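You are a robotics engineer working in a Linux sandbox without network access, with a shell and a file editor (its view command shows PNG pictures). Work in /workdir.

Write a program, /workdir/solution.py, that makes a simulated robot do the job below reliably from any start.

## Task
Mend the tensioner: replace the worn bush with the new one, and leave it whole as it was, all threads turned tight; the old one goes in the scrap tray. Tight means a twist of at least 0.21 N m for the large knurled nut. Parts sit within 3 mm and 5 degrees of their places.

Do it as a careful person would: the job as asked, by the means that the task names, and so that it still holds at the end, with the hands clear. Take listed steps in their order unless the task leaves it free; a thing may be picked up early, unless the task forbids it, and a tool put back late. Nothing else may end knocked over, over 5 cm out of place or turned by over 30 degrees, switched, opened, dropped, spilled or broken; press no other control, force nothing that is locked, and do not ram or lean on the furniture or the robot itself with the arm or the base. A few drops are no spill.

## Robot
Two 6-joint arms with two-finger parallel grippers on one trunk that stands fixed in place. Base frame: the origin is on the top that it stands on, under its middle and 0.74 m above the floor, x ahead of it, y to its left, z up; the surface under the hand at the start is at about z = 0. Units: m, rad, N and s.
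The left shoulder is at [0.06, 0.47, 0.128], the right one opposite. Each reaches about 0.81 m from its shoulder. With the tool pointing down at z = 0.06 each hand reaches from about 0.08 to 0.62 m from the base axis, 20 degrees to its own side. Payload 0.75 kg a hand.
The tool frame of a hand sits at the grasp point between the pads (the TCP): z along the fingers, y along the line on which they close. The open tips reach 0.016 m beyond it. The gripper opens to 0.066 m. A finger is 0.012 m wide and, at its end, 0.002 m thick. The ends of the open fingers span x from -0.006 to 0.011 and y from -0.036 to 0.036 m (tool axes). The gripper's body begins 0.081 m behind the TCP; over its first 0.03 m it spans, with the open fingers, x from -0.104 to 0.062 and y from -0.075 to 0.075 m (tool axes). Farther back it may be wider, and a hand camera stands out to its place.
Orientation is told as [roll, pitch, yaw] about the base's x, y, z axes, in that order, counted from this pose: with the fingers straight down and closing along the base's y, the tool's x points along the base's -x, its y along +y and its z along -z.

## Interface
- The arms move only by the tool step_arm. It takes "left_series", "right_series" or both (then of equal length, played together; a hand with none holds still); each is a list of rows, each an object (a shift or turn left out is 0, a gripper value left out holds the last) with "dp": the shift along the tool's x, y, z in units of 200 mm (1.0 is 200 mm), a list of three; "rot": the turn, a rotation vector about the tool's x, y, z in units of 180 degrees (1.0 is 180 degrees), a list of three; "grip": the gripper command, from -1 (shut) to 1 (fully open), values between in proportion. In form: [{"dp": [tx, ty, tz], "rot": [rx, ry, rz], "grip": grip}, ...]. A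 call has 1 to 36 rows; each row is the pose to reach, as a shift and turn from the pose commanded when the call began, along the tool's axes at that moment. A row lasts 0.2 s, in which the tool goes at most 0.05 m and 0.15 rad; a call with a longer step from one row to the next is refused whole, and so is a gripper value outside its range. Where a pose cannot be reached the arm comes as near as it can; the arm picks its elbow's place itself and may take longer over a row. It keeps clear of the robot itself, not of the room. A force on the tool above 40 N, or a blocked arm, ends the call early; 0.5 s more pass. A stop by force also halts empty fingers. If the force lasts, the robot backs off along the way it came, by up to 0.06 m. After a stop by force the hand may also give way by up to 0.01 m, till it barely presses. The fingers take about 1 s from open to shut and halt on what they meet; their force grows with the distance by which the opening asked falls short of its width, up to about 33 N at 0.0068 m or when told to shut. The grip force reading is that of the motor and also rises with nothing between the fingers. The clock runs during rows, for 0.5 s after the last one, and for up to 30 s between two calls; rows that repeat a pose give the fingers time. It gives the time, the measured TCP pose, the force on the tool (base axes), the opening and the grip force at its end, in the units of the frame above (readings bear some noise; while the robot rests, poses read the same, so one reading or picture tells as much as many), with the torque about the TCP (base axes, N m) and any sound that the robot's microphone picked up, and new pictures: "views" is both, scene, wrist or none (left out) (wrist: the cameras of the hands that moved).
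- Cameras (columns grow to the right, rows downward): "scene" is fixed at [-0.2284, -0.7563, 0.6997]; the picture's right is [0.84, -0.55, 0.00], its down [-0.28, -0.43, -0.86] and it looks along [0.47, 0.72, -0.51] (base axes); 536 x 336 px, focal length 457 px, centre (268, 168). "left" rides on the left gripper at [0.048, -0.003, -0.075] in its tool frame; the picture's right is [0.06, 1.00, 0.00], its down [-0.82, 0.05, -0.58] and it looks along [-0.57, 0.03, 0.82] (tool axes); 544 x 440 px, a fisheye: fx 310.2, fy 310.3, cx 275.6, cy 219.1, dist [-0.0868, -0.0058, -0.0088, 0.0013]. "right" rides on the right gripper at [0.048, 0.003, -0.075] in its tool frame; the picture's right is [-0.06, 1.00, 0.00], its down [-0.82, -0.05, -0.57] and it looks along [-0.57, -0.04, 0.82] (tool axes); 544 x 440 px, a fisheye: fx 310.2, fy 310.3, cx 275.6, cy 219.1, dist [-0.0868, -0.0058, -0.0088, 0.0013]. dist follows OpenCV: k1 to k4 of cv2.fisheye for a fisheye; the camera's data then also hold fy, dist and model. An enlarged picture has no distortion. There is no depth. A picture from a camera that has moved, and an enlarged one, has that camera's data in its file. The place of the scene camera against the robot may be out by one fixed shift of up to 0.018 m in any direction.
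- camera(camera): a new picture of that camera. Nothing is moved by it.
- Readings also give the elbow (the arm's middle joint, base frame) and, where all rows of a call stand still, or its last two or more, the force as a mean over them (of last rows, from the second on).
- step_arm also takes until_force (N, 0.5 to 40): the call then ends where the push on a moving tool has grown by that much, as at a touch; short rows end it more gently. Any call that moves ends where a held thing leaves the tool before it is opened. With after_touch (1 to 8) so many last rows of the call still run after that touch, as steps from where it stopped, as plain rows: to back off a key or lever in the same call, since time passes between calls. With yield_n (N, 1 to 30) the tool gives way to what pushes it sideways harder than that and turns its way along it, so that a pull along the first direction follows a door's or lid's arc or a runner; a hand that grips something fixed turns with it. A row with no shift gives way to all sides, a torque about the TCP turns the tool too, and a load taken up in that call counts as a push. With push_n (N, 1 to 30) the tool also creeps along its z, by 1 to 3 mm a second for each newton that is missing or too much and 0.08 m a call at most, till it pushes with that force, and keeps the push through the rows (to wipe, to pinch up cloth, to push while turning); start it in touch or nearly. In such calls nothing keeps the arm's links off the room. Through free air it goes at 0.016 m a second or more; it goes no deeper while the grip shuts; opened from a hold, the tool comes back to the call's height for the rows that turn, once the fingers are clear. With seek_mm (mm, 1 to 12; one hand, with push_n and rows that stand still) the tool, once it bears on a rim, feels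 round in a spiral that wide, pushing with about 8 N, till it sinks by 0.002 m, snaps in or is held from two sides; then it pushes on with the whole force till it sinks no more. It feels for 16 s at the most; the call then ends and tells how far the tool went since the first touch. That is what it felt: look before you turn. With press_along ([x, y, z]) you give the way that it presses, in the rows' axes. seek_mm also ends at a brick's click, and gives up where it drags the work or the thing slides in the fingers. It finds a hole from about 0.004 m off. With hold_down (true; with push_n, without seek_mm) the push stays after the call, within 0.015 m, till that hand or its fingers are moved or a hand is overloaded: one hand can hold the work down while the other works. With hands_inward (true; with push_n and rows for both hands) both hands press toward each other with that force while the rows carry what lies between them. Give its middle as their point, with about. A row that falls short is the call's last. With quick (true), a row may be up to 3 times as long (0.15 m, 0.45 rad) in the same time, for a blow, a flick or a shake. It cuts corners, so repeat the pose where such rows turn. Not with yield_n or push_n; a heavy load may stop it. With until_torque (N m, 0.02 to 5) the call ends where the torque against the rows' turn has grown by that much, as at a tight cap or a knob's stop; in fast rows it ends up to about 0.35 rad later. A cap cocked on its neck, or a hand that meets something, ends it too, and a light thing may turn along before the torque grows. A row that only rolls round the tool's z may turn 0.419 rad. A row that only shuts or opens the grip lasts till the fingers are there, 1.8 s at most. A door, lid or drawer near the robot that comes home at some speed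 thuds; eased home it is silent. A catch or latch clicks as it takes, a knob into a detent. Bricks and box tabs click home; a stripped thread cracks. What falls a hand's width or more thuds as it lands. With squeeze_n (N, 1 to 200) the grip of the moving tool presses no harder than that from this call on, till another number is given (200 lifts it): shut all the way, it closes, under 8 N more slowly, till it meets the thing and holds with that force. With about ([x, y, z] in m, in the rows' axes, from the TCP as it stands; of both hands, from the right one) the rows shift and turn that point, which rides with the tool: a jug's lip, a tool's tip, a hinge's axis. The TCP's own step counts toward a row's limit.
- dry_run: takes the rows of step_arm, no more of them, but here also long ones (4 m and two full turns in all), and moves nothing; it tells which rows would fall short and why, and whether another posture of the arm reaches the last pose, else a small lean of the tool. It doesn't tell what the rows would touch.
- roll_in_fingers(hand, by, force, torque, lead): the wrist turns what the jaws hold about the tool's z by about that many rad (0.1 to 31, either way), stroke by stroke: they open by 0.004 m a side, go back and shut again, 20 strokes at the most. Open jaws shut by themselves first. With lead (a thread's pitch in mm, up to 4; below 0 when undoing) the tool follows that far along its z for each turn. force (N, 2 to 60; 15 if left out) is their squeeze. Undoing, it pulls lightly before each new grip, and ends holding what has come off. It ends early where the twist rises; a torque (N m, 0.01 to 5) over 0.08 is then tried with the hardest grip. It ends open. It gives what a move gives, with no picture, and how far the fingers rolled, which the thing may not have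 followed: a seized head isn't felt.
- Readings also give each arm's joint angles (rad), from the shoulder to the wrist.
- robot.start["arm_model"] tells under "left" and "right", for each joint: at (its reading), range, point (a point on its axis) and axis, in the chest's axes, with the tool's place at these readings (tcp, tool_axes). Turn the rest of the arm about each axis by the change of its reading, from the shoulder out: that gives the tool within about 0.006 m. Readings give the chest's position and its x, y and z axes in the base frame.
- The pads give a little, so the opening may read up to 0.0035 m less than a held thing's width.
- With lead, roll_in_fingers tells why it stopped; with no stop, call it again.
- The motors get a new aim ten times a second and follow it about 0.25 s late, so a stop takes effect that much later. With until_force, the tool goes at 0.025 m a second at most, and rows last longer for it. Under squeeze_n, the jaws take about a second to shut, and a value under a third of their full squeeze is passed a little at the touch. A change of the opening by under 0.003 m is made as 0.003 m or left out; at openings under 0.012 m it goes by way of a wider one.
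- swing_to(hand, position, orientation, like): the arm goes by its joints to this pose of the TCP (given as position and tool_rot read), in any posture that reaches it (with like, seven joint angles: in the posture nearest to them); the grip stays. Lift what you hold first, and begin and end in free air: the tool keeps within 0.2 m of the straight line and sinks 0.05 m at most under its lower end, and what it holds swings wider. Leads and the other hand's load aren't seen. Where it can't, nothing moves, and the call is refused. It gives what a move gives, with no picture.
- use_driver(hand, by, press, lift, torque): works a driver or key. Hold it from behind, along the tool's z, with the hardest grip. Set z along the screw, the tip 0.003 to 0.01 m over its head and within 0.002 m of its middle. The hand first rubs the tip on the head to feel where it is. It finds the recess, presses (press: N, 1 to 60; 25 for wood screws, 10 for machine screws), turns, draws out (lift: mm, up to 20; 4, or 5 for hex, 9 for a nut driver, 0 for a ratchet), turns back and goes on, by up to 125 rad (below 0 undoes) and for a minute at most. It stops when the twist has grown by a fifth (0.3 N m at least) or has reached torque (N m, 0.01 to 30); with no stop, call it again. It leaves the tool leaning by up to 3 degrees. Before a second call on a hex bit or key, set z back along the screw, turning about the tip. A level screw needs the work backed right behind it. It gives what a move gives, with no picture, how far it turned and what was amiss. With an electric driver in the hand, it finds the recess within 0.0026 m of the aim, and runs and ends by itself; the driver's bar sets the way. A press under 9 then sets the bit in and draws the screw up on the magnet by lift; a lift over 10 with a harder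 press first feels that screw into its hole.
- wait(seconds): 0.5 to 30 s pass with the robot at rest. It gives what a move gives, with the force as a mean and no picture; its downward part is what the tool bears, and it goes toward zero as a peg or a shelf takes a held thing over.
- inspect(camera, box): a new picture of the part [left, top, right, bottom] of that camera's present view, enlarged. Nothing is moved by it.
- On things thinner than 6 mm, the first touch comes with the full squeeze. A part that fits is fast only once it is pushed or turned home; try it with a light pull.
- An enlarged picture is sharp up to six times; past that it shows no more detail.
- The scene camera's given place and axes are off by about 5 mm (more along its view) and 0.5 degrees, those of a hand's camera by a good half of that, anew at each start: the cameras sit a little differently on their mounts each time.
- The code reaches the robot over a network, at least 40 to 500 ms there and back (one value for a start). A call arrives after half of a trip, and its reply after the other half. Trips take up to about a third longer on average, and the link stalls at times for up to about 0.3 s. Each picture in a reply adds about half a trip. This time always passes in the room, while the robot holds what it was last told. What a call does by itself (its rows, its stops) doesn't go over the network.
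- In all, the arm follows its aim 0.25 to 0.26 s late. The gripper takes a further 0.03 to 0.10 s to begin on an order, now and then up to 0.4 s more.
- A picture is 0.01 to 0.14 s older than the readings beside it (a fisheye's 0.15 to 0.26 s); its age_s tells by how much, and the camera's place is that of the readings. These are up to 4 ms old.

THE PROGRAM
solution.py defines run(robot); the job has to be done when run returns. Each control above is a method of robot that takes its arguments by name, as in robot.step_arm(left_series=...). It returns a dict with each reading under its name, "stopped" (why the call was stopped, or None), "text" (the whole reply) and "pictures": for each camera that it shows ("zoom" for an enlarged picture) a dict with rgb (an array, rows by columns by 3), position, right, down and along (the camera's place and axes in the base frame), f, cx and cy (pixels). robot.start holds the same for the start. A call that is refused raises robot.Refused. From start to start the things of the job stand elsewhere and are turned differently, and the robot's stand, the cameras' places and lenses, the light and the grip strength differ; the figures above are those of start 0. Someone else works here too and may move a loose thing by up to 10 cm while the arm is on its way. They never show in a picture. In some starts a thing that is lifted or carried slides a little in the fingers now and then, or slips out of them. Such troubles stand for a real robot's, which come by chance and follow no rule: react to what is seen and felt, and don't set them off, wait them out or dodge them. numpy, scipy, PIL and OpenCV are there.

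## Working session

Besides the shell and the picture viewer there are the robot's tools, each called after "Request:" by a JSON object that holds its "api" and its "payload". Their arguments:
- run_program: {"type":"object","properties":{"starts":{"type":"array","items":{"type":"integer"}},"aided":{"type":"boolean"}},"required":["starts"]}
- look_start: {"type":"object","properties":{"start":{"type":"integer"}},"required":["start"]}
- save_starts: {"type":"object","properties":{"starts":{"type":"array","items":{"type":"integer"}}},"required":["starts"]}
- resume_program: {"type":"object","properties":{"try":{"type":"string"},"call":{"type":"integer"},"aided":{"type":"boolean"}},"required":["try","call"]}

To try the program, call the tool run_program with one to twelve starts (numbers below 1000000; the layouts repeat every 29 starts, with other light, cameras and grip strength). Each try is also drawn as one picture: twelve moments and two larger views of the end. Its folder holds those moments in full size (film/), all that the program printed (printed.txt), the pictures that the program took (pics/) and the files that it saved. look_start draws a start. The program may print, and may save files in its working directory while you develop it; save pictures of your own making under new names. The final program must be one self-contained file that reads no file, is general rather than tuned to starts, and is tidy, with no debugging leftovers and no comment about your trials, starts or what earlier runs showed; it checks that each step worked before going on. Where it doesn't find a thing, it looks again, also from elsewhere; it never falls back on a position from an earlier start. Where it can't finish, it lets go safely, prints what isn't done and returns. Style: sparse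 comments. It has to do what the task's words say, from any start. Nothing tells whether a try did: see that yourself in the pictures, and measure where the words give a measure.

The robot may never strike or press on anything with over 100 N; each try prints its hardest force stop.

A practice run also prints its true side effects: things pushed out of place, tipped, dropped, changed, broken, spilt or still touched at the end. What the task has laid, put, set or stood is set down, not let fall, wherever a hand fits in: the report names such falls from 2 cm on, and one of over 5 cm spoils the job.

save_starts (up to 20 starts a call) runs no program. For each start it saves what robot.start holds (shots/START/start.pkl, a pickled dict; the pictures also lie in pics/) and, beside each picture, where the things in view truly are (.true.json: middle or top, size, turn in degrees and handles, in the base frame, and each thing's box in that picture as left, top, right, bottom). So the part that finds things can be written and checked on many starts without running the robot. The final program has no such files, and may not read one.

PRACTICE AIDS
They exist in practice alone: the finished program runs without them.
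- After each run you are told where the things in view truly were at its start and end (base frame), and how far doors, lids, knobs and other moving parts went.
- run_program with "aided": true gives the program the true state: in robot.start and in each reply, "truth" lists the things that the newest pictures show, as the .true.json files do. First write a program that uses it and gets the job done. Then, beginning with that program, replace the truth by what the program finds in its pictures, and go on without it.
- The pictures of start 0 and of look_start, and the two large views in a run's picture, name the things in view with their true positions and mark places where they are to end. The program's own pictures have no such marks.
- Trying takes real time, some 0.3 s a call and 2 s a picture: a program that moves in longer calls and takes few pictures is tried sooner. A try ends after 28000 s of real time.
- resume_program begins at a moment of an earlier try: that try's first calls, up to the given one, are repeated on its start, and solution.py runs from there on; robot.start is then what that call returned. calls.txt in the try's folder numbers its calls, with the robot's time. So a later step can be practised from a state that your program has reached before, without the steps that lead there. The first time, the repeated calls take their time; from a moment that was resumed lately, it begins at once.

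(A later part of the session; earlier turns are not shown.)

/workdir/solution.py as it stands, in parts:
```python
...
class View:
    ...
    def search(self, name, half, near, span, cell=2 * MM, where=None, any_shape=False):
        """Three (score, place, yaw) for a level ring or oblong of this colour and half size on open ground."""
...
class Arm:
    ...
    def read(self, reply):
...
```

```bash
cd /workdir && cat src/g_job.py
```

```text
# ---------------------------------------------------------------- the job

PITCH, STUD_TOP, THREAD_TOP, JOURNAL_TOP, PULLEY_TOP = np.array([1.5, 87, 78, 60, 50]) * MM
TIGHT, FRICTION, FIRM = 0.21, 0.09, 0.37
TIP = np.array([3.3, 0, 16]) * MM
HOLD_TILT = np.radians(72)
HOLD_WAY = [(0.1, 0.055), (0.06, 0.035), (0.03, 0.03), (0.018, 0), (0, 0)]


class Job(Bench):
    """The left hand does the work on the spindle; the right one holds the pulley and serves the tray."""

    holder = stray = None

    def look_round(self):
        for arm in self.arms:
            facing = arm.facing(arm.p)
            arm.goto(arm.shoulder + flat(facing) * 0.33 + UP * 0.32, tool(facing))
        self.survey()
        for arm in self.arms:
            self.rest(arm)
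            self.note_bare(arm.look())
        self.note_clutter()

    def approach(self, R, heights):
        """Come down over the spindle through these heights of the TCP, measuring at each."""
        arm = self.left
        if self.holder:
            self.travel(arm, self.toward(arm, 0.12) + UP * heights[0], R, alone=False)
        self.travel(arm, self.site + UP * heights[0], R, alone=not self.holder)
        arm.grip(0.046)
        seen = self.sight_tensioner(arm)
        for z in heights[1:]:
            expect(seen and arm.goto(self.site + UP * z, R), 'lost the way to the tensioner')
            seen = self.sight_tensioner(arm)

    def grip_on_spindle(self, part, R):
        arm = self.left
        for dz in (0, 1.5 * MM, -1.5 * MM):
            foot = self.site + UP * part.level
            p = part.grasp(foot, R) + UP * dz
            if arm.goto(p, R, tries=3, step=0.015) and abs(arm.p - p).max() < 3 * MM and self.close_on(arm, part, foot):
                return
            arm.grip(0.046)
            arm.goto(self.site + UP * 0.11, R, step=0.015)
            self.sight_tensioner(arm)
        self.stray = part
        raise Failed('no grip on the ' + part.name)

    def foot_height(self):
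        arm = self.left
        return (arm.p + arm.R @ arm.held.foot - self.site)[2]

    def slide_to(self, height, most, step=4 * MM):
        """Slide the held part along the spindle till its foot is at this height."""
        return self.left.drive(self.left.p[2] + height - self.foot_height(), most, step)

    def lift_off(self):
        arm, part = self.left, self.left.held
        expect(self.slide_to(STUD_TOP + 7 * MM, 14, 6 * MM), 'the %s sticks on the spindle' % part.name)
        self.stack.remove(part)
        arm.relax()
        arm.goto(arm.p + UP * 0.012)
        self.sight_held(arm)

    def put_aside(self):
        arm = self.left
        self.park(arm, self.toward(arm, 0.13), [(arm, UPRIGHT_REACH)])

    def sweep(self):
        """The lowest and highest heading between which the left hand can turn on the nut, clear of the mast."""
        headings = self.left.facing(self.site) + np.linspace(-2.7, 2.7, 55)
        gaps = np.array([clearance(self.site + UP * 0.088, tool(h), 0.046, MAST) for h in headings])
        free = gaps >= min(0.007, np.convolve(gaps, np.ones(9), 'valid').max() / 9 - 0.002)
        runs = np.split(headings, np.flatnonzero(np.diff(free)) + 1)[0 if free[0] else 1::2]
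        return max(runs, key=len)[[0, -1]]

    def take_off_nut(self):
        arm, nut, (low, high) = self.left, self.nut, self.sweep()
        if nut not in self.stack:
            return
        self.approach(tool(low), (0.15, 0.112))
        for _ in range(int(14 * 2 * np.pi / (high - low))):
            self.grip_on_spindle(nut, tool(low))
            arm.roll(low - high)
            nut.level = min(nut.level + PITCH * (high - low) / (2 * np.pi), THREAD_TOP)
            if nut.level > THREAD_TOP - 1.2 * MM and self.slide_to(self.foot_height() + 9 * MM, 6):
                self.lift_off()
                return self.put_aside()
            self.let_go(arm)
            arm.roll(high - low)
        raise Failed('the nut does not come off')

    def take_off_collar(self):
        arm, collar = self.left, self.collar
        if collar in self.stack:
            R = self.stance(arm, collar, self.site + UP * collar.seat)
            self.approach(R, (0.14, 0.1))
            self.grip_on_spindle(collar, R)
            self.lift_off()
            self.put_aside()

    def holding(self, lane, back=0.0, up=0.0):
        """The right hand's pose on the pulley's rim, or so far back and up along a lane (heading, bend)."""
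        heading = lane[0] + lane[1] * back / 0.1
        R = tool(heading, HOLD_TILT)
        return self.site + UP * (0.0425 + up) + flat(heading) * (0.003 - back) - R @ TIP, R

    def lane(self, but=None):
        """The lane by which the right hand can best come to the pulley, and the gap that it then keeps."""
        balls, facing = self.obstacles(but, spindle=False), self.right.facing(self.site)

        def gap(lane):
            return min(clearance(*self.holding(lane, *at), OPEN, balls) for at in HOLD_WAY)
        gaps = {(swing, bend): gap((facing + swing, bend))
                for swing in np.linspace(-1.1, 1.1, 45) for bend in (0, -0.45 * swing)}
        swing, bend = max(gaps, key=lambda lane: min(gaps[lane], 0.02) - 0.01 * norm(lane))
        return (facing + swing, bend), gaps[swing, bend]

    def hold_pulley(self):
        arm = self.right
        facing = arm.facing(self.site)
        for _ in range(3):
            self.travel(arm, self.site - flat(facing) * 0.16 + UP * 0.22, tool(facing))
            arm.grip(OPEN)
            view = arm.look()
            self.sight_tensioner(arm, view, 0.42)
            self.sight_tray(view, self.tray[0], 0.13, 0.6)
            self.seek(arm, self.new, self.hints(view, self.new, self.new.place, 0.13))
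            lane, gap = self.lane()
            blocker = max(self.on_table(), key=lambda part: self.lane(part)[1])
            if gap > 0.015 or self.lane(blocker)[1] < gap + 0.004:
                break
            self.fetch(blocker, self.left)
            self.put_aside()
        expect(gap > -0.012, 'no room beside the pulley')
        self.travel(arm, *self.holding((facing, 0), 0.1, 0.11))
        self.holder = lane, arm.lean, arm.shift
        arm.goto(*self.holding(lane, 0.1, 0.09))
        doubts = 0
        for back, up in HOLD_WAY:
            expect(doubts < 2 and arm.goto(*self.holding(lane, back, up), tries=2, step=0.02 if up else 0.01),
                   'lost the way to the pulley')
            if up:
                before = arm.p
                settled = self.sight_tensioner(arm, least=0.3) and norm(arm.p - before) < 0.02
                doubts = 0 if settled else doubts + 1
        arm.grip(0)
        expect(arm.width > 0.053, 'no grip on the pulley')
        arm.press(-15 * UP)

    def leave_pulley(self):
        if not self.holder:
            return
        self.travel(self.left, self.toward(self.left, 0.12) + UP * 0.15, self.left.R, alone=False)
        arm, (lane, lean, shift), self.holder = self.right, self.holder, None
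        arm.relax()
        arm.grip(OPEN)
        for back, up in HOLD_WAY[-2::-1]:
            p, R = self.holding(lane, back, up + 0.004)
            if norm(p - self.site) > norm(arm.p - self.site):
                arm.goto(p, R, step=0.015)
        arm.goto(*self.holding((arm.facing(self.site), 0), 0.1, 0.13))
        arm.correct(lean, shift)
        self.rest(arm)

    def beside(self):
        """The left hand's axes over the spindle while the right hand holds the pulley."""
        hand = [(-0.082, 0, -0.125), (-0.06, 0, -0.125), (0, -0.05, -0.09), (0, 0, -0.09), (0, 0.05, -0.09)]
        balls = np.vstack([MAST, np.c_[self.right.p + hand @ self.right.R.T, np.full(len(hand), 0.03)]])
        headings = self.left.facing(self.site) + np.linspace(-2.6, 2.6, 53)
        return tool(max(headings, key=lambda h: min(clearance(self.site + UP * z, tool(h + twist), 0.046, balls)
                                                    for z in (0.067, 0.11) for twist in (-0.25, 0.25))))

    def work_out(self, height, force=6.0):
        """Work the tight bush up to this height, twisting it to and fro."""
        arm, part = self.left, self.left.held
        line, R = arm.p, arm.R
        for i in range(45):
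            part.level = self.foot_height()
            if part.level > height - MM:
                arm.stroke(line, R, 0.0)
                return True
            arm.stroke(line, R, 2 * MM, force, 0.25 * (-1) ** i)
            gain = self.foot_height() - part.level
            force = np.clip(force + (2 if gain < 1.5 * MM else -4 if gain > 5 * MM else 0), 0, 22)
        return False

    def take_out_bush(self):
        arm, worn = self.left, self.worn
        if worn not in self.stack:
            return
        self.hold_pulley()
        R = self.beside()
        self.approach(R, (0.15, 0.11, 0.059 + worn.level))
        self.grip_on_spindle(worn, R)
        expect(self.work_out(PULLEY_TOP + 4 * MM), 'the worn bush does not come out')
        self.right.grip(0)
        expect(self.right.width > 0.053, 'the pulley came up with the bush')
        self.lift_off()
        self.leave_pulley()
        self.hand_over(arm, self.right)

    def scrap_bush(self):
        arm, part = self.right, self.worn
        for _ in range(3):
            middle, yaw = self.tray
            if (abs((part.place - middle) @ turn(UP * yaw))[:2] < np.array(TRAY) - 0.012).all():
                return self.rest(arm)
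            self.fetch(part, arm, middle)
            for _ in range(2):
                spot = np.r_[self.tray[0][:2], self.site[2] + 4 * MM]
                R = tool(arm.facing(spot), part.tilt)
                self.travel(arm, *part.carried(spot + UP * CLEAR, R))
                expect(self.sight_tray(arm.look(), spot, 0.14, 0.45), 'lost sight of the tray')
            self.sight_held(arm)
            self.set_down(arm, np.r_[self.tray[0][:2], spot[2]], R)
            self.rise(arm, 0.145)
            self.sight_tray(arm.look(), spot, 0.14, 0.45)
            self.locate(arm, part) or self.find(part)
        raise Failed('the worn bush does not stay in the tray')

    def put_on(self, part, entry, rest, R):
        """Fetch the part, lower it over the spindle's edge at the height entry, and leave it at the height rest."""
        arm = self.left
        if part not in self.stack:
            self.fetch(part, arm)
        elif part.level > entry - 4.5 * MM:
            self.approach(R, (0.15, 0.125))
            self.grip_on_spindle(part, R)
            self.lift_off()
        else:
            return
        self.travel(arm, *part.carried(self.site + UP * (CLEAR + 0.005), R))
        self.sight_held(arm)
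        expect(self.sight_tensioner(arm), 'lost sight of the tensioner')
        arm.goto(*part.carried(self.site + UP * (STUD_TOP + 7 * MM), R), tries=2)
        if entry < STUD_TOP:
            self.sight_tensioner(arm)
            arm.goto(*part.carried(self.site + UP * (entry + 7 * MM), R), tries=2, step=0.01)
        for dx, dy in ((0, 0), (0, 0), (1.2, 0), (-1.2, 0), (0, 1.2), (0, -1.2), (2.4, 0), (-2.4, 0)):
            self.sight_held(arm)
            self.sight_tensioner(arm)
            foot = self.site + UP * (entry + 3 * MM) + R @ [dx * MM, dy * MM, 0]
            expect(arm.goto(*part.carried(foot, R), tries=4, step=0.01), 'no way down for the ' + part.name)
            if self.slide_to(entry - 7 * MM, 4, 3 * MM) or self.foot_height() < entry - 4.5 * MM:
                break
            self.slide_to(entry + 4 * MM, 8)
            expect(part.axes[2, 2] < -np.cos(0.12), 'the %s has turned in the fingers' % part.name)
        else:
            raise Failed('the %s does not go on' % part.name)
        part.level = rest - 5 * MM * self.slide_to(rest - 5 * MM, 6)
        self.stack.append(part)
        self.let_go(arm)

    def over_spindle(self):
        return self.stance(self.left, self.new, self.site + UP * self.new.seat)

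    def tips(self):
        return (self.left.p + self.left.R @ TIP - self.site)[2]

    def feel(self, width, height, R):
        """Set the finger tips, this far apart, on what lies at this height or lower; the height they get to."""
        arm = self.left
        arm.goto(self.site + UP * (max(height, self.tips()) + 5 * MM) - R @ TIP, R, step=0.01)
        arm.grip(width)
        arm.goto(self.site + UP * (height + 5 * MM) - R @ TIP, R, tries=3, step=0.01)
        arm.drive(arm.p[2] - 0.085, 2, 3 * MM)
        return self.tips()

    def gauge(self, part, R):
        """Measure the top part's level by touch, against the pulley's face."""
        top = self.feel(2 * part.radius - 6 * MM, part.level + part.height, R)
        error = self.feel(0.044, PULLEY_TOP, R) - PULLEY_TOP
        part.level = top - error - part.height
        self.site = self.site + UP * np.clip(error, -6 * MM, 3 * MM)
        self.left.goto(self.site + UP * 0.125, R, step=0.015)

    def seated(self, part, R, leeway):
        """Tells whether the top part is on its seat; a doubtful measure is taken again."""
        for _ in range(2):
            self.gauge(part, R)
            if -3 * MM < part.level - part.seat < leeway:
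                part.level = part.seat
                return True
            missing, part.level = part.level < part.seat - 4.5 * MM, max(part.level, part.seat)
            self.sight_tensioner(self.left)
        if missing:
            self.stray = part
        expect(not missing, 'the %s is not on the spindle' % part.name)
        return False

    def fit_bush(self):
        arm, new, R = self.left, self.new, self.over_spindle()
        self.put_on(new, JOURNAL_TOP, PULLEY_TOP - 2 * MM, R)
        for most in (18, 22, 24):
            self.approach(R, (0.125,))
            self.feel(0.022, new.level + new.height, R)
            line, force = arm.p, 6
            for i in range(40):
                before = self.tips()
                if arm.stroke(line, R, -2 * MM, -force, 0.15 * (-1) ** i):
                    break
                force += 2 * (before - self.tips() < 0.5 * MM)
                if force > most or norm((arm.p - line)[:2]) > 6 * MM:
                    break
            arm.relax()
            new.level = self.tips() - new.height
            if self.seated(new, R, 1.5 * MM):
                return
        raise Failed('the new bush does not go home')

    def fit_collar(self):
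        collar, R = self.collar, self.over_spindle()
        self.put_on(collar, STUD_TOP, collar.seat, R)
        expect(self.seated(collar, R, 2.5 * MM), 'the collar does not sit on the bush')

    def tighten(self):
        """Turn the snug nut on in small steps; returns the twist that it bore."""
        twists = [0.0, 0.0]
        while len(twists) < 16 and sorted(twists)[-2] < FIRM:
            self.left.roll(0.04, 0.02)
            twists.append(self.left.torque[2])
        return sorted(twists)[-2]

    def screw_down(self):
        """Run the nut down fast, bring it up snug slowly, and tighten it with fresh grips."""
        arm, nut, (low, high) = self.left, self.nut, self.sweep()
        snug, turns, tight = False, 0.0, 0
        while turns < 12:
            self.grip_on_spindle(nut, tool(high))
            arm.stroke(arm.p, tool(high), -MM)
            free, before = (nut.level - nut.seat - 0.3 * MM) / PITCH * 2 * np.pi, arm.q[5]
            if snug:
                twist = self.tighten()
                snug, tight = twist > TIGHT, tight + (twist > TIGHT + FRICTION)
                if twist >= FIRM or tight == 3:
                    return self.let_go(arm)
            else:
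                angle, step = (free, 0.4) if free > 0.5 else (3.4, 0.1)
                snug = arm.roll(min(angle, high - low), step, until_torque=0.15)
            angle = abs(arm.q[5] - before)
            self.let_go(arm)
            arm.roll(-angle)
            turns += max(angle, 0.5) / (2 * np.pi)
            nut.level = max(nut.level - PITCH * angle / (2 * np.pi), nut.seat)
        raise Failed('the nut does not come tight')

    def fit_nut(self):
        arm, nut, R = self.left, self.nut, tool(self.sweep()[1])
        self.put_on(nut, STUD_TOP, THREAD_TOP, R)
        self.approach(R, (0.125, 0.112))
        if nut.level < THREAD_TOP - 4 * MM:
            # a nut that sits this low and lifts freely has missed the thread: turn it over
            self.grip_on_spindle(nut, R)
            if self.slide_to(self.foot_height() + 9 * MM, 6):
                self.lift_off()
                self.put_aside()
                nut.lay(nut.slant or HEADLONG)
                raise Failed('the nut misses the thread')
            self.let_go(arm)
        self.screw_down()
        if not self.seated(nut, R, 2.8 * MM):
            self.take_off_nut()
            raise Failed('the nut jams before it is down')

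    def on_spindle(self, part):
        """Feel twice whether the part rests on the spindle."""
        below = max([other.level + other.height for other in self.stack], default=PULLEY_TOP)
        R, part.level = self.over_spindle(), STUD_TOP
        for _ in range(2):
            self.approach(R, (0.15, 0.125))
            self.gauge(part, R)
            if part.level + part.height < below + 4.5 * MM:
                return False
        return True

    def trace(self, part):
        """Find out where a part went that left the fingers: onto the spindle or onto the table."""
        self.stack = [other for other in self.stack if other is not part]
        last, part.place = self.site if part.place is None else part.place, None
        if norm((last - self.site)[:2]) < 0.09 and self.on_spindle(part):
            return self.stack.append(part)
        part.place = last
        self.find(part)

    def clear_hands(self):
        """After a mishap, set down what is held and take the hands off the work."""
        arm = self.right if self.right.held else self.left
        part = arm.held
        if part:
            foot = arm.p + arm.R @ part.foot - self.site
            if arm.slipped() or norm(foot[:2]) < 0.012 and foot[2] < STUD_TOP - 3 * MM:
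                self.stray, part.place, part.level = part, self.site + foot * [1, 1, 0], foot[2]
                self.let_go(arm)
        self.leave_pulley()
        if arm.held:
            self.park(arm, arm.p, [(arm, UPRIGHT_REACH)])

    def see_through(self, step):
        """Do this step, starting it afresh after each mishap. Returns the last mishap if it cannot be done."""
        mishap = None
        for _ in range(8):
            try:
                self.clear_hands()
                if self.stray:
                    self.trace(self.stray)
                    self.stray = None
                elif mishap:
                    self.survey()
                step()
                return None
            except Exception as failure:
                mishap = failure
            if self.left.knocks + self.right.knocks > 4 or self.searches > SEARCHES:
                break
        return mishap

    def withdraw(self):
        with suppress(Exception):
            self.clear_hands()
        for arm in self.arms:
            with suppress(Exception):
                if arm.held:
                    arm.drive(0.0, 2, 6 * MM)
                    self.let_go(arm)
                self.rest(arm)


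def run(robot):
    job = Job(robot)
    steps = [job.look_round, job.take_off_nut, job.take_off_collar, job.take_out_bush, job.scrap_bush,
             job.fit_bush, job.fit_collar, job.fit_nut]
    undone = []
    while steps:
        step = steps.pop(0)
        mishap = job.see_through(step)
        if mishap:
            print('Could not %s: %s.' % (step.__name__.replace('_', ' '), mishap))
            undone.append(step)
            if step != job.scrap_bush:
                break
            job.stray = None
    job.withdraw()
    undone = [step.__name__.replace('_', ' ') for step in undone + steps]
    print('Not done: %s.' % ', '.join(undone) if undone else 'The bush is replaced and the nut is tight.')
```

```bash
cd /workdir && cat src/*.py > solution.py && python3 - <<'E'
import ast,re
s=open('solution.py').read()
t=ast.parse(s)
print(len(s.splitlines()), max(map(len,s.splitlines())))
names=set(re.findall(r'[A-Za-z_]\w*',s))
defs=[n.name for n in ast.walk(t) if isinstance(n,(ast.FunctionDef,ast.ClassDef))]
for n in t.body:
    if isinstance(n,ast.Assign):
        for x in ast.walk(n.targets[0]):
            if isinstance(x,ast.Name): defs.append(x.id)
for d in defs:
    if len(re.findall(r'\b'+d+r'\b',s))<2: print('unused',d)
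print([l for l in s.splitlines() if re.search(r'open\(|dbg|truth|pickle|imwrite|start \d',l)])
E
python3 -m pyflakes solution.py 2>&1 | head; md5sum solution.py; cp solution.py final_ctx11.py
```

```text
1608 120
unused run
[]
python3.13: No module named pyflakes
9b2634256723322c043d5531efa97bc7  solution.py
```

Request:
{"api": "run_program", "payload": {"starts": [4000,4001,4002,4003,4004,4005,4006,4007,4008,4009,4010,4011], "aided": false}}

```text
start 4000: the program ran to its end; ended at 1398 s after 950 calls; force stops 0; side effects: none; picture: runs/065_start4000/film.png
truly, at the start (base frame, m): jockey pulley middle [0.26, 0.09, 0.037], turned -90.0 degrees; new bush middle [0.218, -0.039, 0.017], turned -139.0 degrees; steel end collar middle [0.26, 0.09, 0.065], turned -90.0 degrees; large knurled nut middle [0.26, 0.09, 0.077], turned -90.0 degrees; worn bush middle [0.26, 0.09, 0.043], turned -90.0 degrees; scrap tray top [0.365, -0.216, 0.004], turned -112.0 degrees; scrap tray middle [0.365, -0.216, 0.015], turned -112.0 degrees; leaflet middle [0.555, 0.161, 0.133], turned -82.0 degrees
truly, at the end (base frame, m): jockey pulley middle [0.26, 0.09, 0.037], turned -90.0 degrees; new bush middle [0.26, 0.09, 0.043], turned -71.0 degrees; steel end collar middle [0.26, 0.09, 0.065], turned -90.0 degrees; large knurled nut middle [0.26, 0.09, 0.077], turned -91.0 degrees; worn bush middle [0.362, -0.214, 0.021], turned -11.0 degrees; scrap tray top [0.365, -0.217, 0.004], turned -111.0 degrees; scrap tray middle [0.365, -0.217, 0.015], turned -111.0 degrees; leaflet middle [0.555, 0.161, 0.133], turned -82.0 degrees
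The bush is replaced and the nut is tight.

start 4001: the program ran to its end; ended at 757 s after 571 calls; force stops 0; side effects: none; picture: runs/065_start4001/film.png
truly, at the start (base frame, m): jockey pulley middle [0.31, 0.04, 0.037], turned -90.0 degrees; new bush middle [0.179, -0.05, 0.017], turned 35.0 degrees; steel end collar middle [0.31, 0.04, 0.065], turned -90.0 degrees; large knurled nut middle [0.31, 0.04, 0.077], turned -90.0 degrees; worn bush middle [0.31, 0.04, 0.043], turned -90.0 degrees; scrap tray top [0.36, -0.124, 0.004], turned 85.0 degrees; scrap tray middle [0.36, -0.124, 0.015], turned 85.0 degrees; leaflet middle [0.626, 0.007, 0.133], turned -86.0 degrees
truly, at the end (base frame, m): jockey pulley middle [0.31, 0.04, 0.037], turned -82.0 degrees; new bush middle [0.31, 0.04, 0.043], turned -141.0 degrees; steel end collar middle [0.31, 0.04, 0.065], turned -91.0 degrees; large knurled nut middle [0.31, 0.04, 0.077], turned -88.0 degrees; worn bush middle [0.359, -0.121, 0.021], turned 168.0 degrees; scrap tray top [0.36, -0.124, 0.004], turned 85.0 degrees; scrap tray middle [0.36, -0.124, 0.015], turned 85.0 degrees
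The bush is replaced and the nut is tight.

start 4002: the program ran to its end; ended at 713 s after 514 calls; force stops 0; side effects: none; picture: runs/065_start4002/film.png
truly, at the start (base frame, m): jockey pulley middle [0.16, 0.09, 0.037], turned -90.0 degrees; new bush middle [0.075, 0.152, 0.017], turned -11.0 degrees; steel end collar middle [0.16, 0.09, 0.065], turned -90.0 degrees; large knurled nut middle [0.16, 0.09, 0.077], turned -90.0 degrees; worn bush middle [0.16, 0.09, 0.043], turned -90.0 degrees; scrap tray top [0.139, -0.085, 0.004], turned -115.0 degrees; leaflet middle [0.462, 0.148, 0.133], turned -77.0 degrees; scrap tray middle [0.139, -0.085, 0.015], turned -115.0 degrees; axle grease tin middle [0.55, 0.56, 0.035], turned -5.0 degrees
truly, at the end (base frame, m): jockey pulley middle [0.16, 0.09, 0.037], turned -96.0 degrees; new bush middle [0.16, 0.09, 0.043], turned 0.0 degrees; steel end collar middle [0.16, 0.09, 0.065], turned -93.0 degrees; large knurled nut middle [0.16, 0.09, 0.077], turned -99.0 degrees; worn bush middle [0.143, -0.085, 0.021], turned 22.0 degrees; scrap tray top [0.139, -0.085, 0.004], turned -115.0 degrees; leaflet middle [0.462, 0.148, 0.133], turned -77.0 degrees; scrap tray middle [0.139, -0.085, 0.015], turned -115.0 degrees; bronze billet middle [0.56, -0.41, 0.031], turned -90.0 degrees; axle grease tin middle [0.55, 0.56, 0.035], turned -5.0 degrees
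The bush is replaced and the nut is tight.

start 4003: the program ran to its end; ended at 746 s after 529 calls; force stops 0; side effects: none; picture: runs/065_start4003/film.png
truly, at the start (base frame, m): jockey pulley middle [0.26, 0.09, 0.037], turned -90.0 degrees; new bush middle [0.364, 0.068, 0.017], turned 170.0 degrees; steel end collar middle [0.26, 0.09, 0.065], turned -90.0 degrees; large knurled nut middle [0.26, 0.09, 0.077], turned -90.0 degrees; worn bush middle [0.26, 0.09, 0.043], turned -90.0 degrees; scrap tray top [0.298, -0.141, 0.004], turned -80.0 degrees; scrap tray middle [0.298, -0.141, 0.015], turned -80.0 degrees; leaflet middle [0.569, 0.176, 0.133], turned -95.0 degrees
truly, at the end (base frame, m): jockey pulley middle [0.26, 0.09, 0.037], turned -86.0 degrees; new bush middle [0.26, 0.09, 0.043], turned -109.0 degrees; steel end collar middle [0.26, 0.089, 0.065], turned -91.0 degrees; large knurled nut middle [0.26, 0.09, 0.077], turned -86.0 degrees; worn bush middle [0.296, -0.141, 0.021], turned 127.0 degrees; scrap tray top [0.298, -0.141, 0.004], turned -80.0 degrees; scrap tray middle [0.298, -0.141, 0.015], turned -80.0 degrees; leaflet middle [0.569, 0.176, 0.133], turned -95.0 degrees
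The bush is replaced and the nut is tight.

start 4004: the program ran to its end; ended at 678 s after 507 calls; force stops 0; side effects: none; picture: runs/065_start4004/film.png
truly, at the start (base frame, m): jockey pulley middle [0.26, 0.09, 0.037], turned -90.0 degrees; new bush middle [0.135, -0.063, 0.017], turned 81.0 degrees; steel end collar middle [0.26, 0.09, 0.065], turned -90.0 degrees; large knurled nut middle [0.26, 0.09, 0.077], turned -90.0 degrees; worn bush middle [0.26, 0.09, 0.043], turned -90.0 degrees; scrap tray top [0.278, -0.234, 0.004], turned -118.0 degrees; leaflet middle [0.516, 0.009, 0.133], turned -88.0 degrees; scrap tray middle [0.278, -0.234, 0.015], turned -118.0 degrees
truly, at the end (base frame, m): jockey pulley middle [0.26, 0.09, 0.037], turned -95.0 degrees; new bush middle [0.26, 0.09, 0.043], turned 100.0 degrees; steel end collar middle [0.26, 0.09, 0.065], turned -89.0 degrees; large knurled nut middle [0.26, 0.09, 0.077], turned -87.0 degrees; worn bush middle [0.274, -0.239, 0.021], turned 117.0 degrees; scrap tray top [0.278, -0.234, 0.004], turned -118.0 degrees; scrap tray middle [0.278, -0.234, 0.015], turned -118.0 degrees; leaflet middle [0.516, 0.009, 0.133], turned -88.0 degrees
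The bush is replaced and the nut is tight.

start 4005: the program ran to its end; ended at 927 s after 558 calls; force stops 0; side effects: none; picture: runs/065_start4005/film.png
truly, at the start (base frame, m): jockey pulley middle [0.11, 0.04, 0.037], turned -90.0 degrees; new bush middle [0.057, -0.079, 0.017], turned -170.0 degrees; steel end collar middle [0.11, 0.04, 0.065], turned -90.0 degrees; large knurled nut middle [0.11, 0.04, 0.077], turned -90.0 degrees; worn bush middle [0.11, 0.04, 0.043], turned -90.0 degrees; scrap tray top [0.177, -0.246, 0.004], turned -55.0 degrees; leaflet middle [0.432, -0.054, 0.133], turned -78.0 degrees; bronze billet middle [0.51, -0.46, 0.031], turned -90.0 degrees; scrap tray middle [0.177, -0.246, 0.015], turned -55.0 degrees
truly, at the end (base frame, m): jockey pulley middle [0.11, 0.04, 0.037], turned -104.0 degrees; new bush middle [0.11, 0.04, 0.043], turned 144.0 degrees; steel end collar middle [0.11, 0.04, 0.065], turned -66.0 degrees; large knurled nut middle [0.11, 0.04, 0.077], turned -100.0 degrees; worn bush middle [0.172, -0.245, 0.021], turned 68.0 degrees; scrap tray top [0.177, -0.246, 0.004], turned -55.0 degrees; scrap tray middle [0.177, -0.246, 0.015], turned -55.0 degrees; bronze billet middle [0.51, -0.46, 0.031], turned -90.0 degrees; leaflet middle [0.432, -0.054, 0.133], turned -78.0 degrees; axle grease tin middle [0.5, 0.51, 0.035], turned -5.0 degrees
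The bush is replaced and the nut is tight.

start 4006: the program ran to its end; ended at 730 s after 573 calls; force stops 0; side effects: none; picture: runs/065_start4006/film.png
truly, at the start (base frame, m): jockey pulley middle [0.11, 0.04, 0.037], turned -90.0 degrees; new bush middle [0.116, -0.085, 0.017], turned 50.0 degrees; steel end collar middle [0.11, 0.04, 0.065], turned -90.0 degrees; large knurled nut middle [0.11, 0.04, 0.077], turned -90.0 degrees; worn bush middle [0.11, 0.04, 0.043], turned -90.0 degrees; scrap tray top [0.052, -0.225, 0.004], turned 135.0 degrees; leaflet middle [0.385, -0.073, 0.133], turned -107.0 degrees; scrap tray middle [0.052, -0.225, 0.015], turned 135.0 degrees
truly, at the end (base frame, m): jockey pulley middle [0.11, 0.04, 0.037], turned -87.0 degrees; new bush middle [0.11, 0.04, 0.043], turned 58.0 degrees; steel end collar middle [0.11, 0.04, 0.065], turned -89.0 degrees; large knurled nut middle [0.11, 0.04, 0.077], turned -105.0 degrees; worn bush middle [0.051, -0.225, 0.021], turned 82.0 degrees; scrap tray top [0.052, -0.225, 0.004], turned 135.0 degrees; leaflet middle [0.385, -0.073, 0.133], turned -107.0 degrees; bronze billet middle [0.51, -0.46, 0.031], turned -90.0 degrees; scrap tray middle [0.052, -0.225, 0.015], turned 135.0 degrees; axle grease tin middle [0.5, 0.51, 0.035], turned -5.0 degrees
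The bush is replaced and the nut is tight.

start 4007: the program ran to its end; ended at 800 s after 572 calls; force stops 0; side effects: none; picture: runs/065_start4007/film.png
truly, at the start (base frame, m): jockey pulley middle [0.26, 0.09, 0.037], turned -90.0 degrees; new bush middle [0.285, -0.107, 0.017], turned -45.0 degrees; steel end collar middle [0.26, 0.09, 0.065], turned -90.0 degrees; large knurled nut middle [0.26, 0.09, 0.077], turned -90.0 degrees; worn bush middle [0.26, 0.09, 0.043], turned -90.0 degrees; scrap tray top [0.173, -0.105, 0.004], turned -92.0 degrees; leaflet middle [0.475, -0.005, 0.133], turned -92.0 degrees; scrap tray middle [0.173, -0.105, 0.015], turned -92.0 degrees
truly, at the end (base frame, m): jockey pulley middle [0.26, 0.09, 0.037], turned -112.0 degrees; new bush middle [0.26, 0.09, 0.043], turned -42.0 degrees; steel end collar middle [0.259, 0.09, 0.065], turned -90.0 degrees; large knurled nut middle [0.26, 0.09, 0.077], turned -102.0 degrees; worn bush middle [0.173, -0.102, 0.021], turned 79.0 degrees; scrap tray top [0.173, -0.105, 0.004], turned -92.0 degrees; scrap tray middle [0.173, -0.105, 0.015], turned -92.0 degrees; leaflet middle [0.475, -0.005, 0.133], turned -92.0 degrees
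The bush is replaced and the nut is tight.

start 4008: the program ran to its end; ended at 973 s after 593 calls; force stops 0; side effects: none; picture: runs/065_start4008/film.png
truly, at the start (base frame, m): jockey pulley middle [0.21, 0.04, 0.037], turned -90.0 degrees; new bush middle [0.152, -0.078, 0.017], turned -100.0 degrees; steel end collar middle [0.21, 0.04, 0.065], turned -90.0 degrees; large knurled nut middle [0.21, 0.04, 0.077], turned -90.0 degrees; worn bush middle [0.21, 0.04, 0.043], turned -90.0 degrees; scrap tray top [0.352, -0.051, 0.004], turned -100.0 degrees; scrap tray middle [0.352, -0.051, 0.015], turned -100.0 degrees; leaflet middle [0.549, 0.035, 0.133], turned -89.0 degrees
truly, at the end (base frame, m): jockey pulley middle [0.21, 0.04, 0.037], turned -97.0 degrees; new bush middle [0.21, 0.04, 0.043], turned -89.0 degrees; steel end collar middle [0.209, 0.04, 0.065], turned -89.0 degrees; large knurled nut middle [0.21, 0.04, 0.077], turned -102.0 degrees; worn bush middle [0.35, -0.051, 0.021], turned 76.0 degrees; scrap tray top [0.352, -0.051, 0.004], turned -100.0 degrees; scrap tray middle [0.352, -0.051, 0.015], turned -100.0 degrees; bronze billet middle [0.61, -0.46, 0.031], turned -90.0 degrees; leaflet middle [0.549, 0.035, 0.133], turned -89.0 degrees
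The bush is replaced and the nut is tight.

start 4009: the program ran to its end; ended at 836 s after 555 calls; force stops 0; side effects: none; picture: runs/065_start4009/film.png
truly, at the start (base frame, m): jockey pulley middle [0.26, 0.09, 0.037], turned -90.0 degrees; new bush middle [0.181, 0.078, 0.017], turned -148.0 degrees; steel end collar middle [0.26, 0.09, 0.065], turned -90.0 degrees; large knurled nut middle [0.26, 0.09, 0.077], turned -90.0 degrees; worn bush middle [0.26, 0.09, 0.043], turned -90.0 degrees; scrap tray top [0.33, -0.186, 0.004], turned -60.0 degrees; scrap tray middle [0.33, -0.186, 0.015], turned -60.0 degrees; leaflet middle [0.577, 0.202, 0.133], turned -76.0 degrees
truly, at the end (base frame, m): jockey pulley middle [0.26, 0.09, 0.037], turned -103.0 degrees; new bush middle [0.26, 0.09, 0.043], turned 155.0 degrees; steel end collar middle [0.26, 0.089, 0.065], turned -81.0 degrees; large knurled nut middle [0.26, 0.09, 0.077], turned -95.0 degrees; worn bush middle [0.335, -0.188, 0.021], turned 92.0 degrees; scrap tray top [0.33, -0.186, 0.004], turned -60.0 degrees; scrap tray middle [0.33, -0.186, 0.015], turned -60.0 degrees; leaflet middle [0.577, 0.202, 0.133], turned -76.0 degrees
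The bush is replaced and the nut is tight.

start 4010: the program ran to its end; ended at 773 s after 525 calls; force stops 0; side effects: none; picture: runs/065_start4010/film.png
truly, at the start (base frame, m): jockey pulley middle [0.26, 0.09, 0.037], turned -90.0 degrees; new bush middle [0.14, 0.011, 0.017], turned 70.0 degrees; steel end collar middle [0.26, 0.09, 0.065], turned -90.0 degrees; large knurled nut middle [0.26, 0.09, 0.077], turned -90.0 degrees; worn bush middle [0.26, 0.09, 0.043], turned -90.0 degrees; scrap tray top [0.274, -0.201, 0.004], turned -120.0 degrees; scrap tray middle [0.274, -0.201, 0.015], turned -120.0 degrees; leaflet middle [0.505, 0.047, 0.133], turned -93.0 degrees
truly, at the end (base frame, m): jockey pulley middle [0.26, 0.09, 0.037], turned -103.0 degrees; new bush middle [0.26, 0.09, 0.043], turned 75.0 degrees; steel end collar middle [0.26, 0.09, 0.065], turned -90.0 degrees; large knurled nut middle [0.26, 0.09, 0.077], turned -104.0 degrees; worn bush middle [0.27, -0.203, 0.021], turned 106.0 degrees; scrap tray top [0.274, -0.201, 0.004], turned -120.0 degrees; scrap tray middle [0.274, -0.201, 0.015], turned -120.0 degrees; leaflet middle [0.505, 0.047, 0.133], turned -93.0 degrees
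The bush is replaced and the nut is tight.

start 4011: the program ran to its end; ended at 882 s after 509 calls; force stops 0; side effects: none; picture: runs/065_start4011/film.png
truly, at the start (base frame, m): jockey pulley middle [0.16, 0.09, 0.037], turned -90.0 degrees; new bush middle [0.075, 0.115, 0.017], turned -34.0 degrees; steel end collar middle [0.16, 0.09, 0.065], turned -90.0 degrees; large knurled nut middle [0.16, 0.09, 0.077], turned -90.0 degrees; worn bush middle [0.16, 0.09, 0.043], turned -90.0 degrees; scrap tray top [0.26, -0.107, 0.004], turned -61.0 degrees; scrap tray middle [0.26, -0.107, 0.015], turned -61.0 degrees; leaflet middle [0.496, 0.04, 0.133], turned -96.0 degrees
truly, at the end (base frame, m): jockey pulley middle [0.16, 0.09, 0.037], turned -68.0 degrees; new bush middle [0.16, 0.09, 0.043], turned -49.0 degrees; steel end collar middle [0.16, 0.091, 0.065], turned -80.0 degrees; large knurled nut middle [0.16, 0.09, 0.077], turned -111.0 degrees; worn bush middle [0.261, -0.108, 0.021], turned 80.0 degrees; scrap tray top [0.26, -0.106, 0.004], turned -61.0 degrees; scrap tray middle [0.26, -0.106, 0.015], turned -61.0 degrees; leaflet middle [0.496, 0.04, 0.133], turned -96.0 degrees; axle grease tin middle [0.55, 0.56, 0.035], turned -5.0 degrees
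The bush is replaced and the nut is tight.
```

View /workdir/runs/065_start4001/film.png

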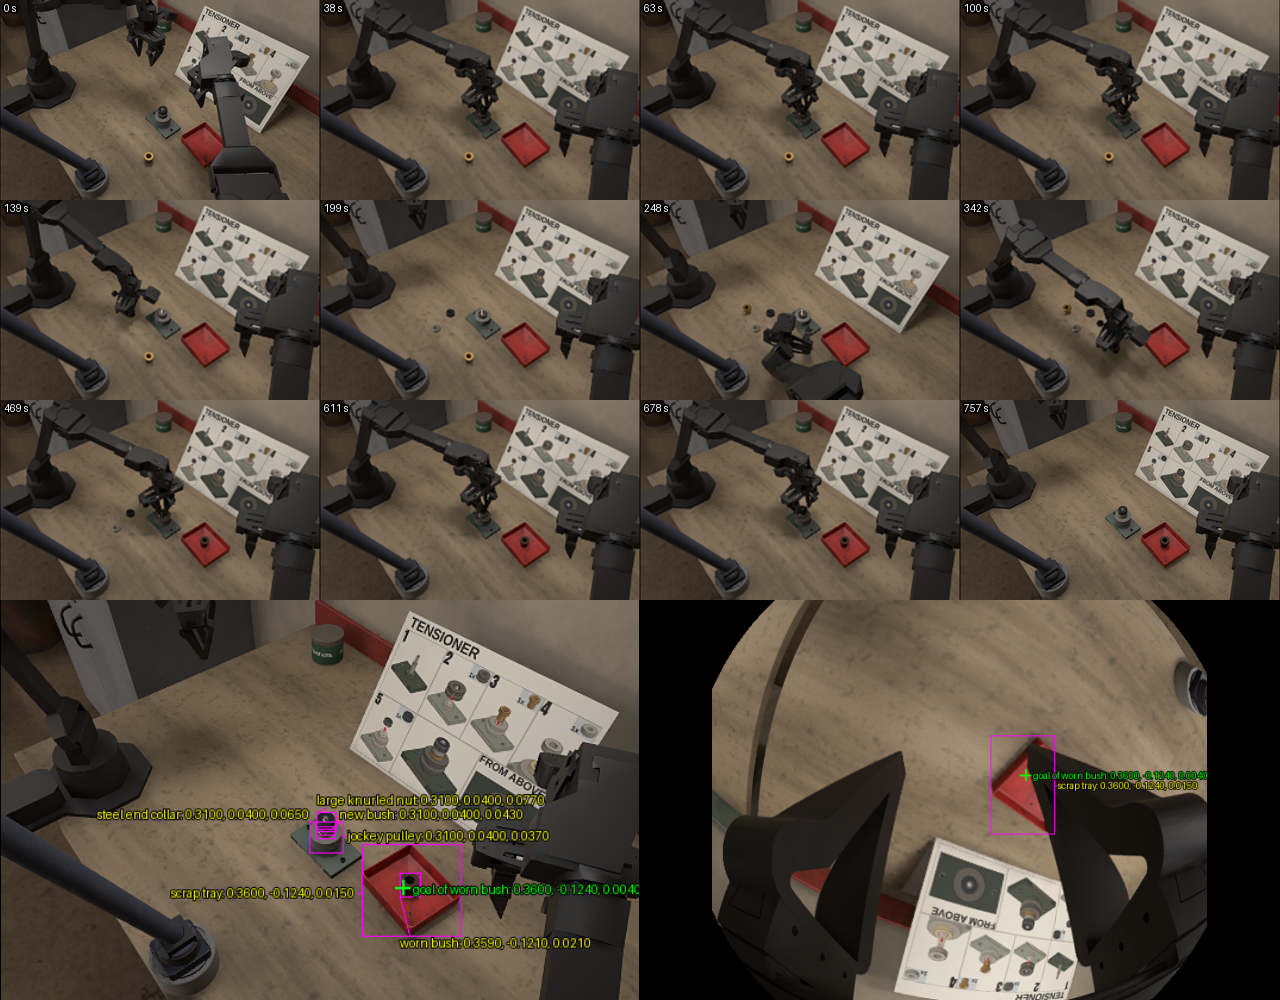

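View /workdir/runs/065_start4000/film.png

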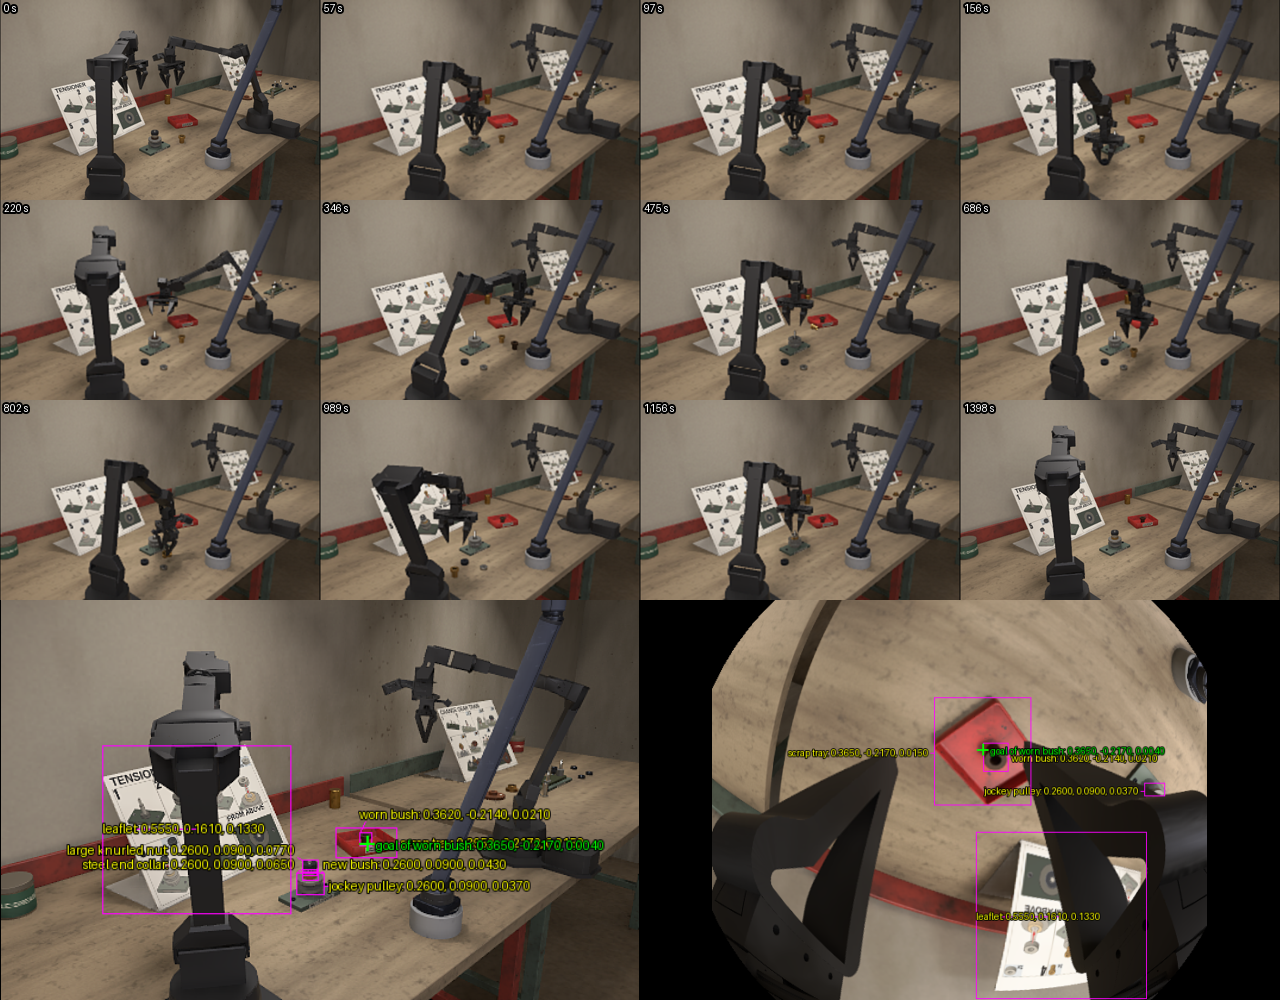

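```bash
cd /workdir && ls runs/065_start4000 && head -c 1500 runs/065_start4000/calls.txt && echo ... && tail -n 45 runs/065_start4000/calls.txt | cut -c1-260; cat exp_res.py; cat mk.sh
```

```text
calls.txt
film
film.png
pics
printed.txt
solution.py
1 3.1 s step_arm
2 6.1 s step_arm
3 7.9 s step_arm
4 10.1 s step_arm
5 10.4 s camera
6 12.4 s inspect
7 15.5 s step_arm
8 18.3 s step_arm
9 18.6 s camera
10 19.9 s camera
11 22.9 s step_arm
12 23.2 s camera
13 29.8 s step_arm
14 31.2 s step_arm
15 31.5 s camera
16 33.5 s step_arm
17 33.9 s camera
18 35.8 s step_arm
19 37.1 s step_arm
20 38.3 s step_arm
21 39.5 s step_arm
22 43.4 s step_arm
23 44.8 s step_arm
24 46.0 s step_arm
25 49.9 s step_arm
26 51.1 s step_arm
27 52.3 s step_arm
28 53.5 s step_arm
29 57.3 s step_arm
30 58.8 s step_arm
31 60.0 s step_arm
32 63.8 s step_arm
33 65.0 s step_arm
34 66.4 s step_arm
35 70.2 s step_arm
36 71.7 s step_arm
37 72.9 s step_arm
38 76.7 s step_arm
39 77.9 s step_arm
40 79.3 s step_arm
41 83.2 s step_arm
42 84.6 s step_arm
43 85.8 s step_arm
44 89.6 s step_arm
45 90.8 s step_arm
46 92.1 s step_arm
47 93.5 s step_arm
48 97.3 s step_arm
49 98.7 s step_arm
50 99.9 s step_arm
51 103.8 s step_arm
52 105.0 s step_arm
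53 106.4 s step_arm
54 110.2 s step_arm
55 111.4 s step_arm
56 112.6 s step_arm
57 113.8 s step_arm
58 115.1 s step_arm
59 116.5 s step_arm
60 117.7 s step_arm
61 121.5 s step_arm
62 122.7 s step_arm
63 124.2 s step_arm
64 128.0 s step_arm
65 129.2 s step_arm
66 130.4 s step_arm
67 131.7 s step_arm
68 132.9 s step_arm
69 134.1 s step_arm
70 135.3 s step_arm
71 136.7 s step_arm
72 137.9 s step_arm
73 138.2 s inspect
74 144.1 s step_arm
75 144.4 s camera
76 144.9 s inspect
77 147.1 s step_arm
78 148.3 s step_arm
79 149.6 s step_arm...
906 1322.5 s step_arm
907 1323.8 s step_arm
908 1331.6 s step_arm
909 1333.0 s step_arm
910 1334.2 s step_arm
911 1337.0 s step_arm
912 1338.2 s step_arm
913 1339.7 s step_arm
914 1340.9 s step_arm
915 1346.7 s step_arm
916 1348.2 s step_arm
917 1349.5 s step_arm
918 1351.7 s step_arm
919 1352.9 s step_arm
920 1354.1 s step_arm
921 1355.5 s step_arm
922 1357.0 s step_arm
923 1358.4 s step_arm
924 1359.8 s step_arm
925 1361.2 s step_arm
926 1362.6 s step_arm
927 1364.0 s step_arm
928 1365.5 s step_arm
929 1366.9 s step_arm
930 1368.3 s step_arm
931 1369.5 s step_arm
932 1371.1 s step_arm
933 1372.5 s step_arm
934 1373.8 s step_arm
935 1375.0 s step_arm
936 1376.2 s step_arm
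937 1377.4 s step_arm
938 1378.6 s step_arm
939 1379.8 s step_arm
940 1381.1 s step_arm
941 1382.3 s step_arm
942 1383.5 s step_arm
943 1385.3 s step_arm
944 1386.5 s step_arm
945 1387.8 s step_arm
946 1389.0 s step_arm
947 1390.3 s step_arm
948 1391.5 s step_arm
949 1393.3 s step_arm
950 1398.2 s step_arm
def run(robot):
  J=begin(robot,'061_start3028',332)
  try: steps(J,'fit_collar','fit_nut'); J.withdraw()
  except Exception as e: dbg(traceback.format_exc()); print(repr(e))
  finally: RB.save()
#!/bin/bash
cat src/*.py devrun.py ${1:-exp1.py} > solution.py
```

```bash
cd /workdir && ls runs/065_start4004/pics | head -8; cat runs/065_start4004/pics/$(ls runs/065_start4004/pics | grep json | sed -n 5p); python3 - <<'E'
import glob,json,os,re,numpy as np
for d in sorted(glob.glob('runs/065_*')):
    C=[l.split() for l in open(d+'/calls.txt')]
    t=np.array([float(c[1]) for c in C]); dt=np.diff(t)
    print(d[-4:],len(C),'pics',sum(c[3]!='step_arm' for c in C),' last dts',' '.join('%.1f'%x for x in dt[-52:-15]))
E
```

```text
000_left.json
000_left.png
000_right.json
000_right.png
000_scene.json
000_scene.png
006_left.json
006_left.png
{"position": [0.1971, 0.1373, 0.3707], "right": [0.9982, 0.0589, 0.0045], "down": [0.046, -0.8224, 0.5671], "along": [0.037, -0.566, -0.8236], "f": 1641.6, "cx": 695.6, "cy": 359.8, "age_s": 0.183}4000 950 pics 126  last dts 1.2 3.8 1.4 1.2 3.9 1.2 1.2 1.4 1.3 7.8 1.4 1.2 2.8 1.2 1.5 1.2 5.8 1.5 1.3 2.2 1.2 1.2 1.4 1.5 1.4 1.4 1.4 1.4 1.4 1.5 1.4 1.4 1.2 1.6 1.4 1.3 1.2
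4001 571 pics 84  last dts 1.0 1.3 1.0 3.6 1.2 1.0 3.6 1.0 1.2 1.1 7.6 1.2 1.0 2.6 1.0 1.2 1.0 5.5 1.3 1.0 2.0 1.0 1.0 1.0 1.3 1.0 1.2 1.2 1.2 1.2 1.0 1.2 1.2 1.1 1.0 1.0 1.0
4002 514 pics 68  last dts 5.2 1.2 1.0 3.7 0.9 1.0 1.2 1.0 5.2 1.2 1.0 3.6 1.0 1.2 1.0 12.4 1.2 1.0 2.5 1.0 1.2 1.0 7.6 1.2 1.0 1.8 1.0 1.0 1.2 1.0 1.2 1.2 1.2 1.2 1.2 1.1 1.2
4003 529 pics 74  last dts 1.2 1.3 3.7 1.3 1.1 3.7 1.1 1.1 1.2 1.2 7.7 1.3 1.1 2.7 1.0 1.1 1.1 6.3 1.3 1.1 2.1 1.1 1.1 1.2 1.1 1.3 1.3 1.3 1.3 1.3 1.3 1.9 1.3 1.3 1.1 1.1 1.1
4004 507 pics 66  last dts 1.2 1.0 3.6 1.0 1.1 1.2 1.0 4.4 1.2 1.0 3.6 1.0 1.3 1.0 9.2 1.2 1.0 2.6 1.2 1.2 1.0 5.3 1.2 1.0 2.0 1.0 1.0 1.0 1.2 1.1 1.2 1.2 1.2 1.2 1.0 1.2 1.2
4005 558 pics 83  last dts 1.5 1.3 4.8 1.4 1.4 3.9 1.3 1.3 1.3 9.2 1.5 1.3 2.9 1.3 1.5 1.3 8.2 1.5 1.3 2.5 1.3 1.3 1.2 1.5 1.3 1.6 1.5 1.5 1.5 1.5 1.6 1.5 1.6 1.4 1.8 1.3 1.3
4006 573 pics 81  last dts 1.0 3.5 1.0 1.1 1.0 4.3 1.2 1.1 3.6 0.9 1.0 0.9 1.2 0.9 11.2 1.1 1.6 2.6 0.9 1.2 0.9 7.0 1.2 1.1 2.2 0.9 1.0 0.9 1.2 0.9 1.2 1.1 1.2 1.1 1.2 0.9 1.2
4007 572 pics 79  last dts 1.3 1.0 4.5 1.5 1.0 3.7 1.1 1.3 1.1 8.5 1.3 1.1 2.7 1.1 1.2 1.1 6.3 1.3 1.3 2.3 1.1 1.1 1.3 1.1 1.3 1.2 1.4 1.2 1.3 1.3 1.3 1.3 1.3 1.1 1.1 1.1 1.1
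4008 593 pics 82  last dts 1.3 4.0 1.3 1.6 1.3 9.1 1.6 1.3 3.0 1.3 1.5 1.4 2.1 1.3 6.5 1.5 1.3 2.3 1.4 1.4 1.2 1.6 1.4 1.6 1.5 1.5 1.5 1.6 1.5 1.6 1.4 1.5 1.4 1.3 1.3 1.3 1.3
4009 555 pics 81  last dts 1.4 1.2 3.7 1.2 1.1 1.2 1.4 1.2 7.7 1.4 1.2 2.8 1.2 1.4 1.1 5.9 1.4 1.2 2.2 1.2 1.2 1.1 1.4 1.2 1.4 1.4 1.4 1.3 1.4 1.4 1.4 1.4 1.4 1.3 1.6 1.2 1.2
4010 525 pics 71  last dts 1.4 1.1 3.8 1.2 1.3 1.2 8.5 1.4 1.3 2.8 1.1 1.4 1.1 6.6 1.4 1.1 2.2 1.1 1.1 1.2 1.4 1.1 1.4 1.4 1.3 1.5 1.4 1.3 1.4 1.3 1.4 1.4 1.3 1.8 1.3 1.4 1.1
4011 509 pics 66  last dts 1.4 4.0 1.6 1.4 4.0 1.4 1.4 1.4 1.6 1.4 9.6 1.6 1.4 3.0 1.5 1.3 1.4 1.6 1.4 6.3 1.5 2.3 2.6 1.4 1.4 1.4 1.4 1.4 1.6 1.6 1.5 1.6 1.6 1.7 2.2 1.7 1.6
```

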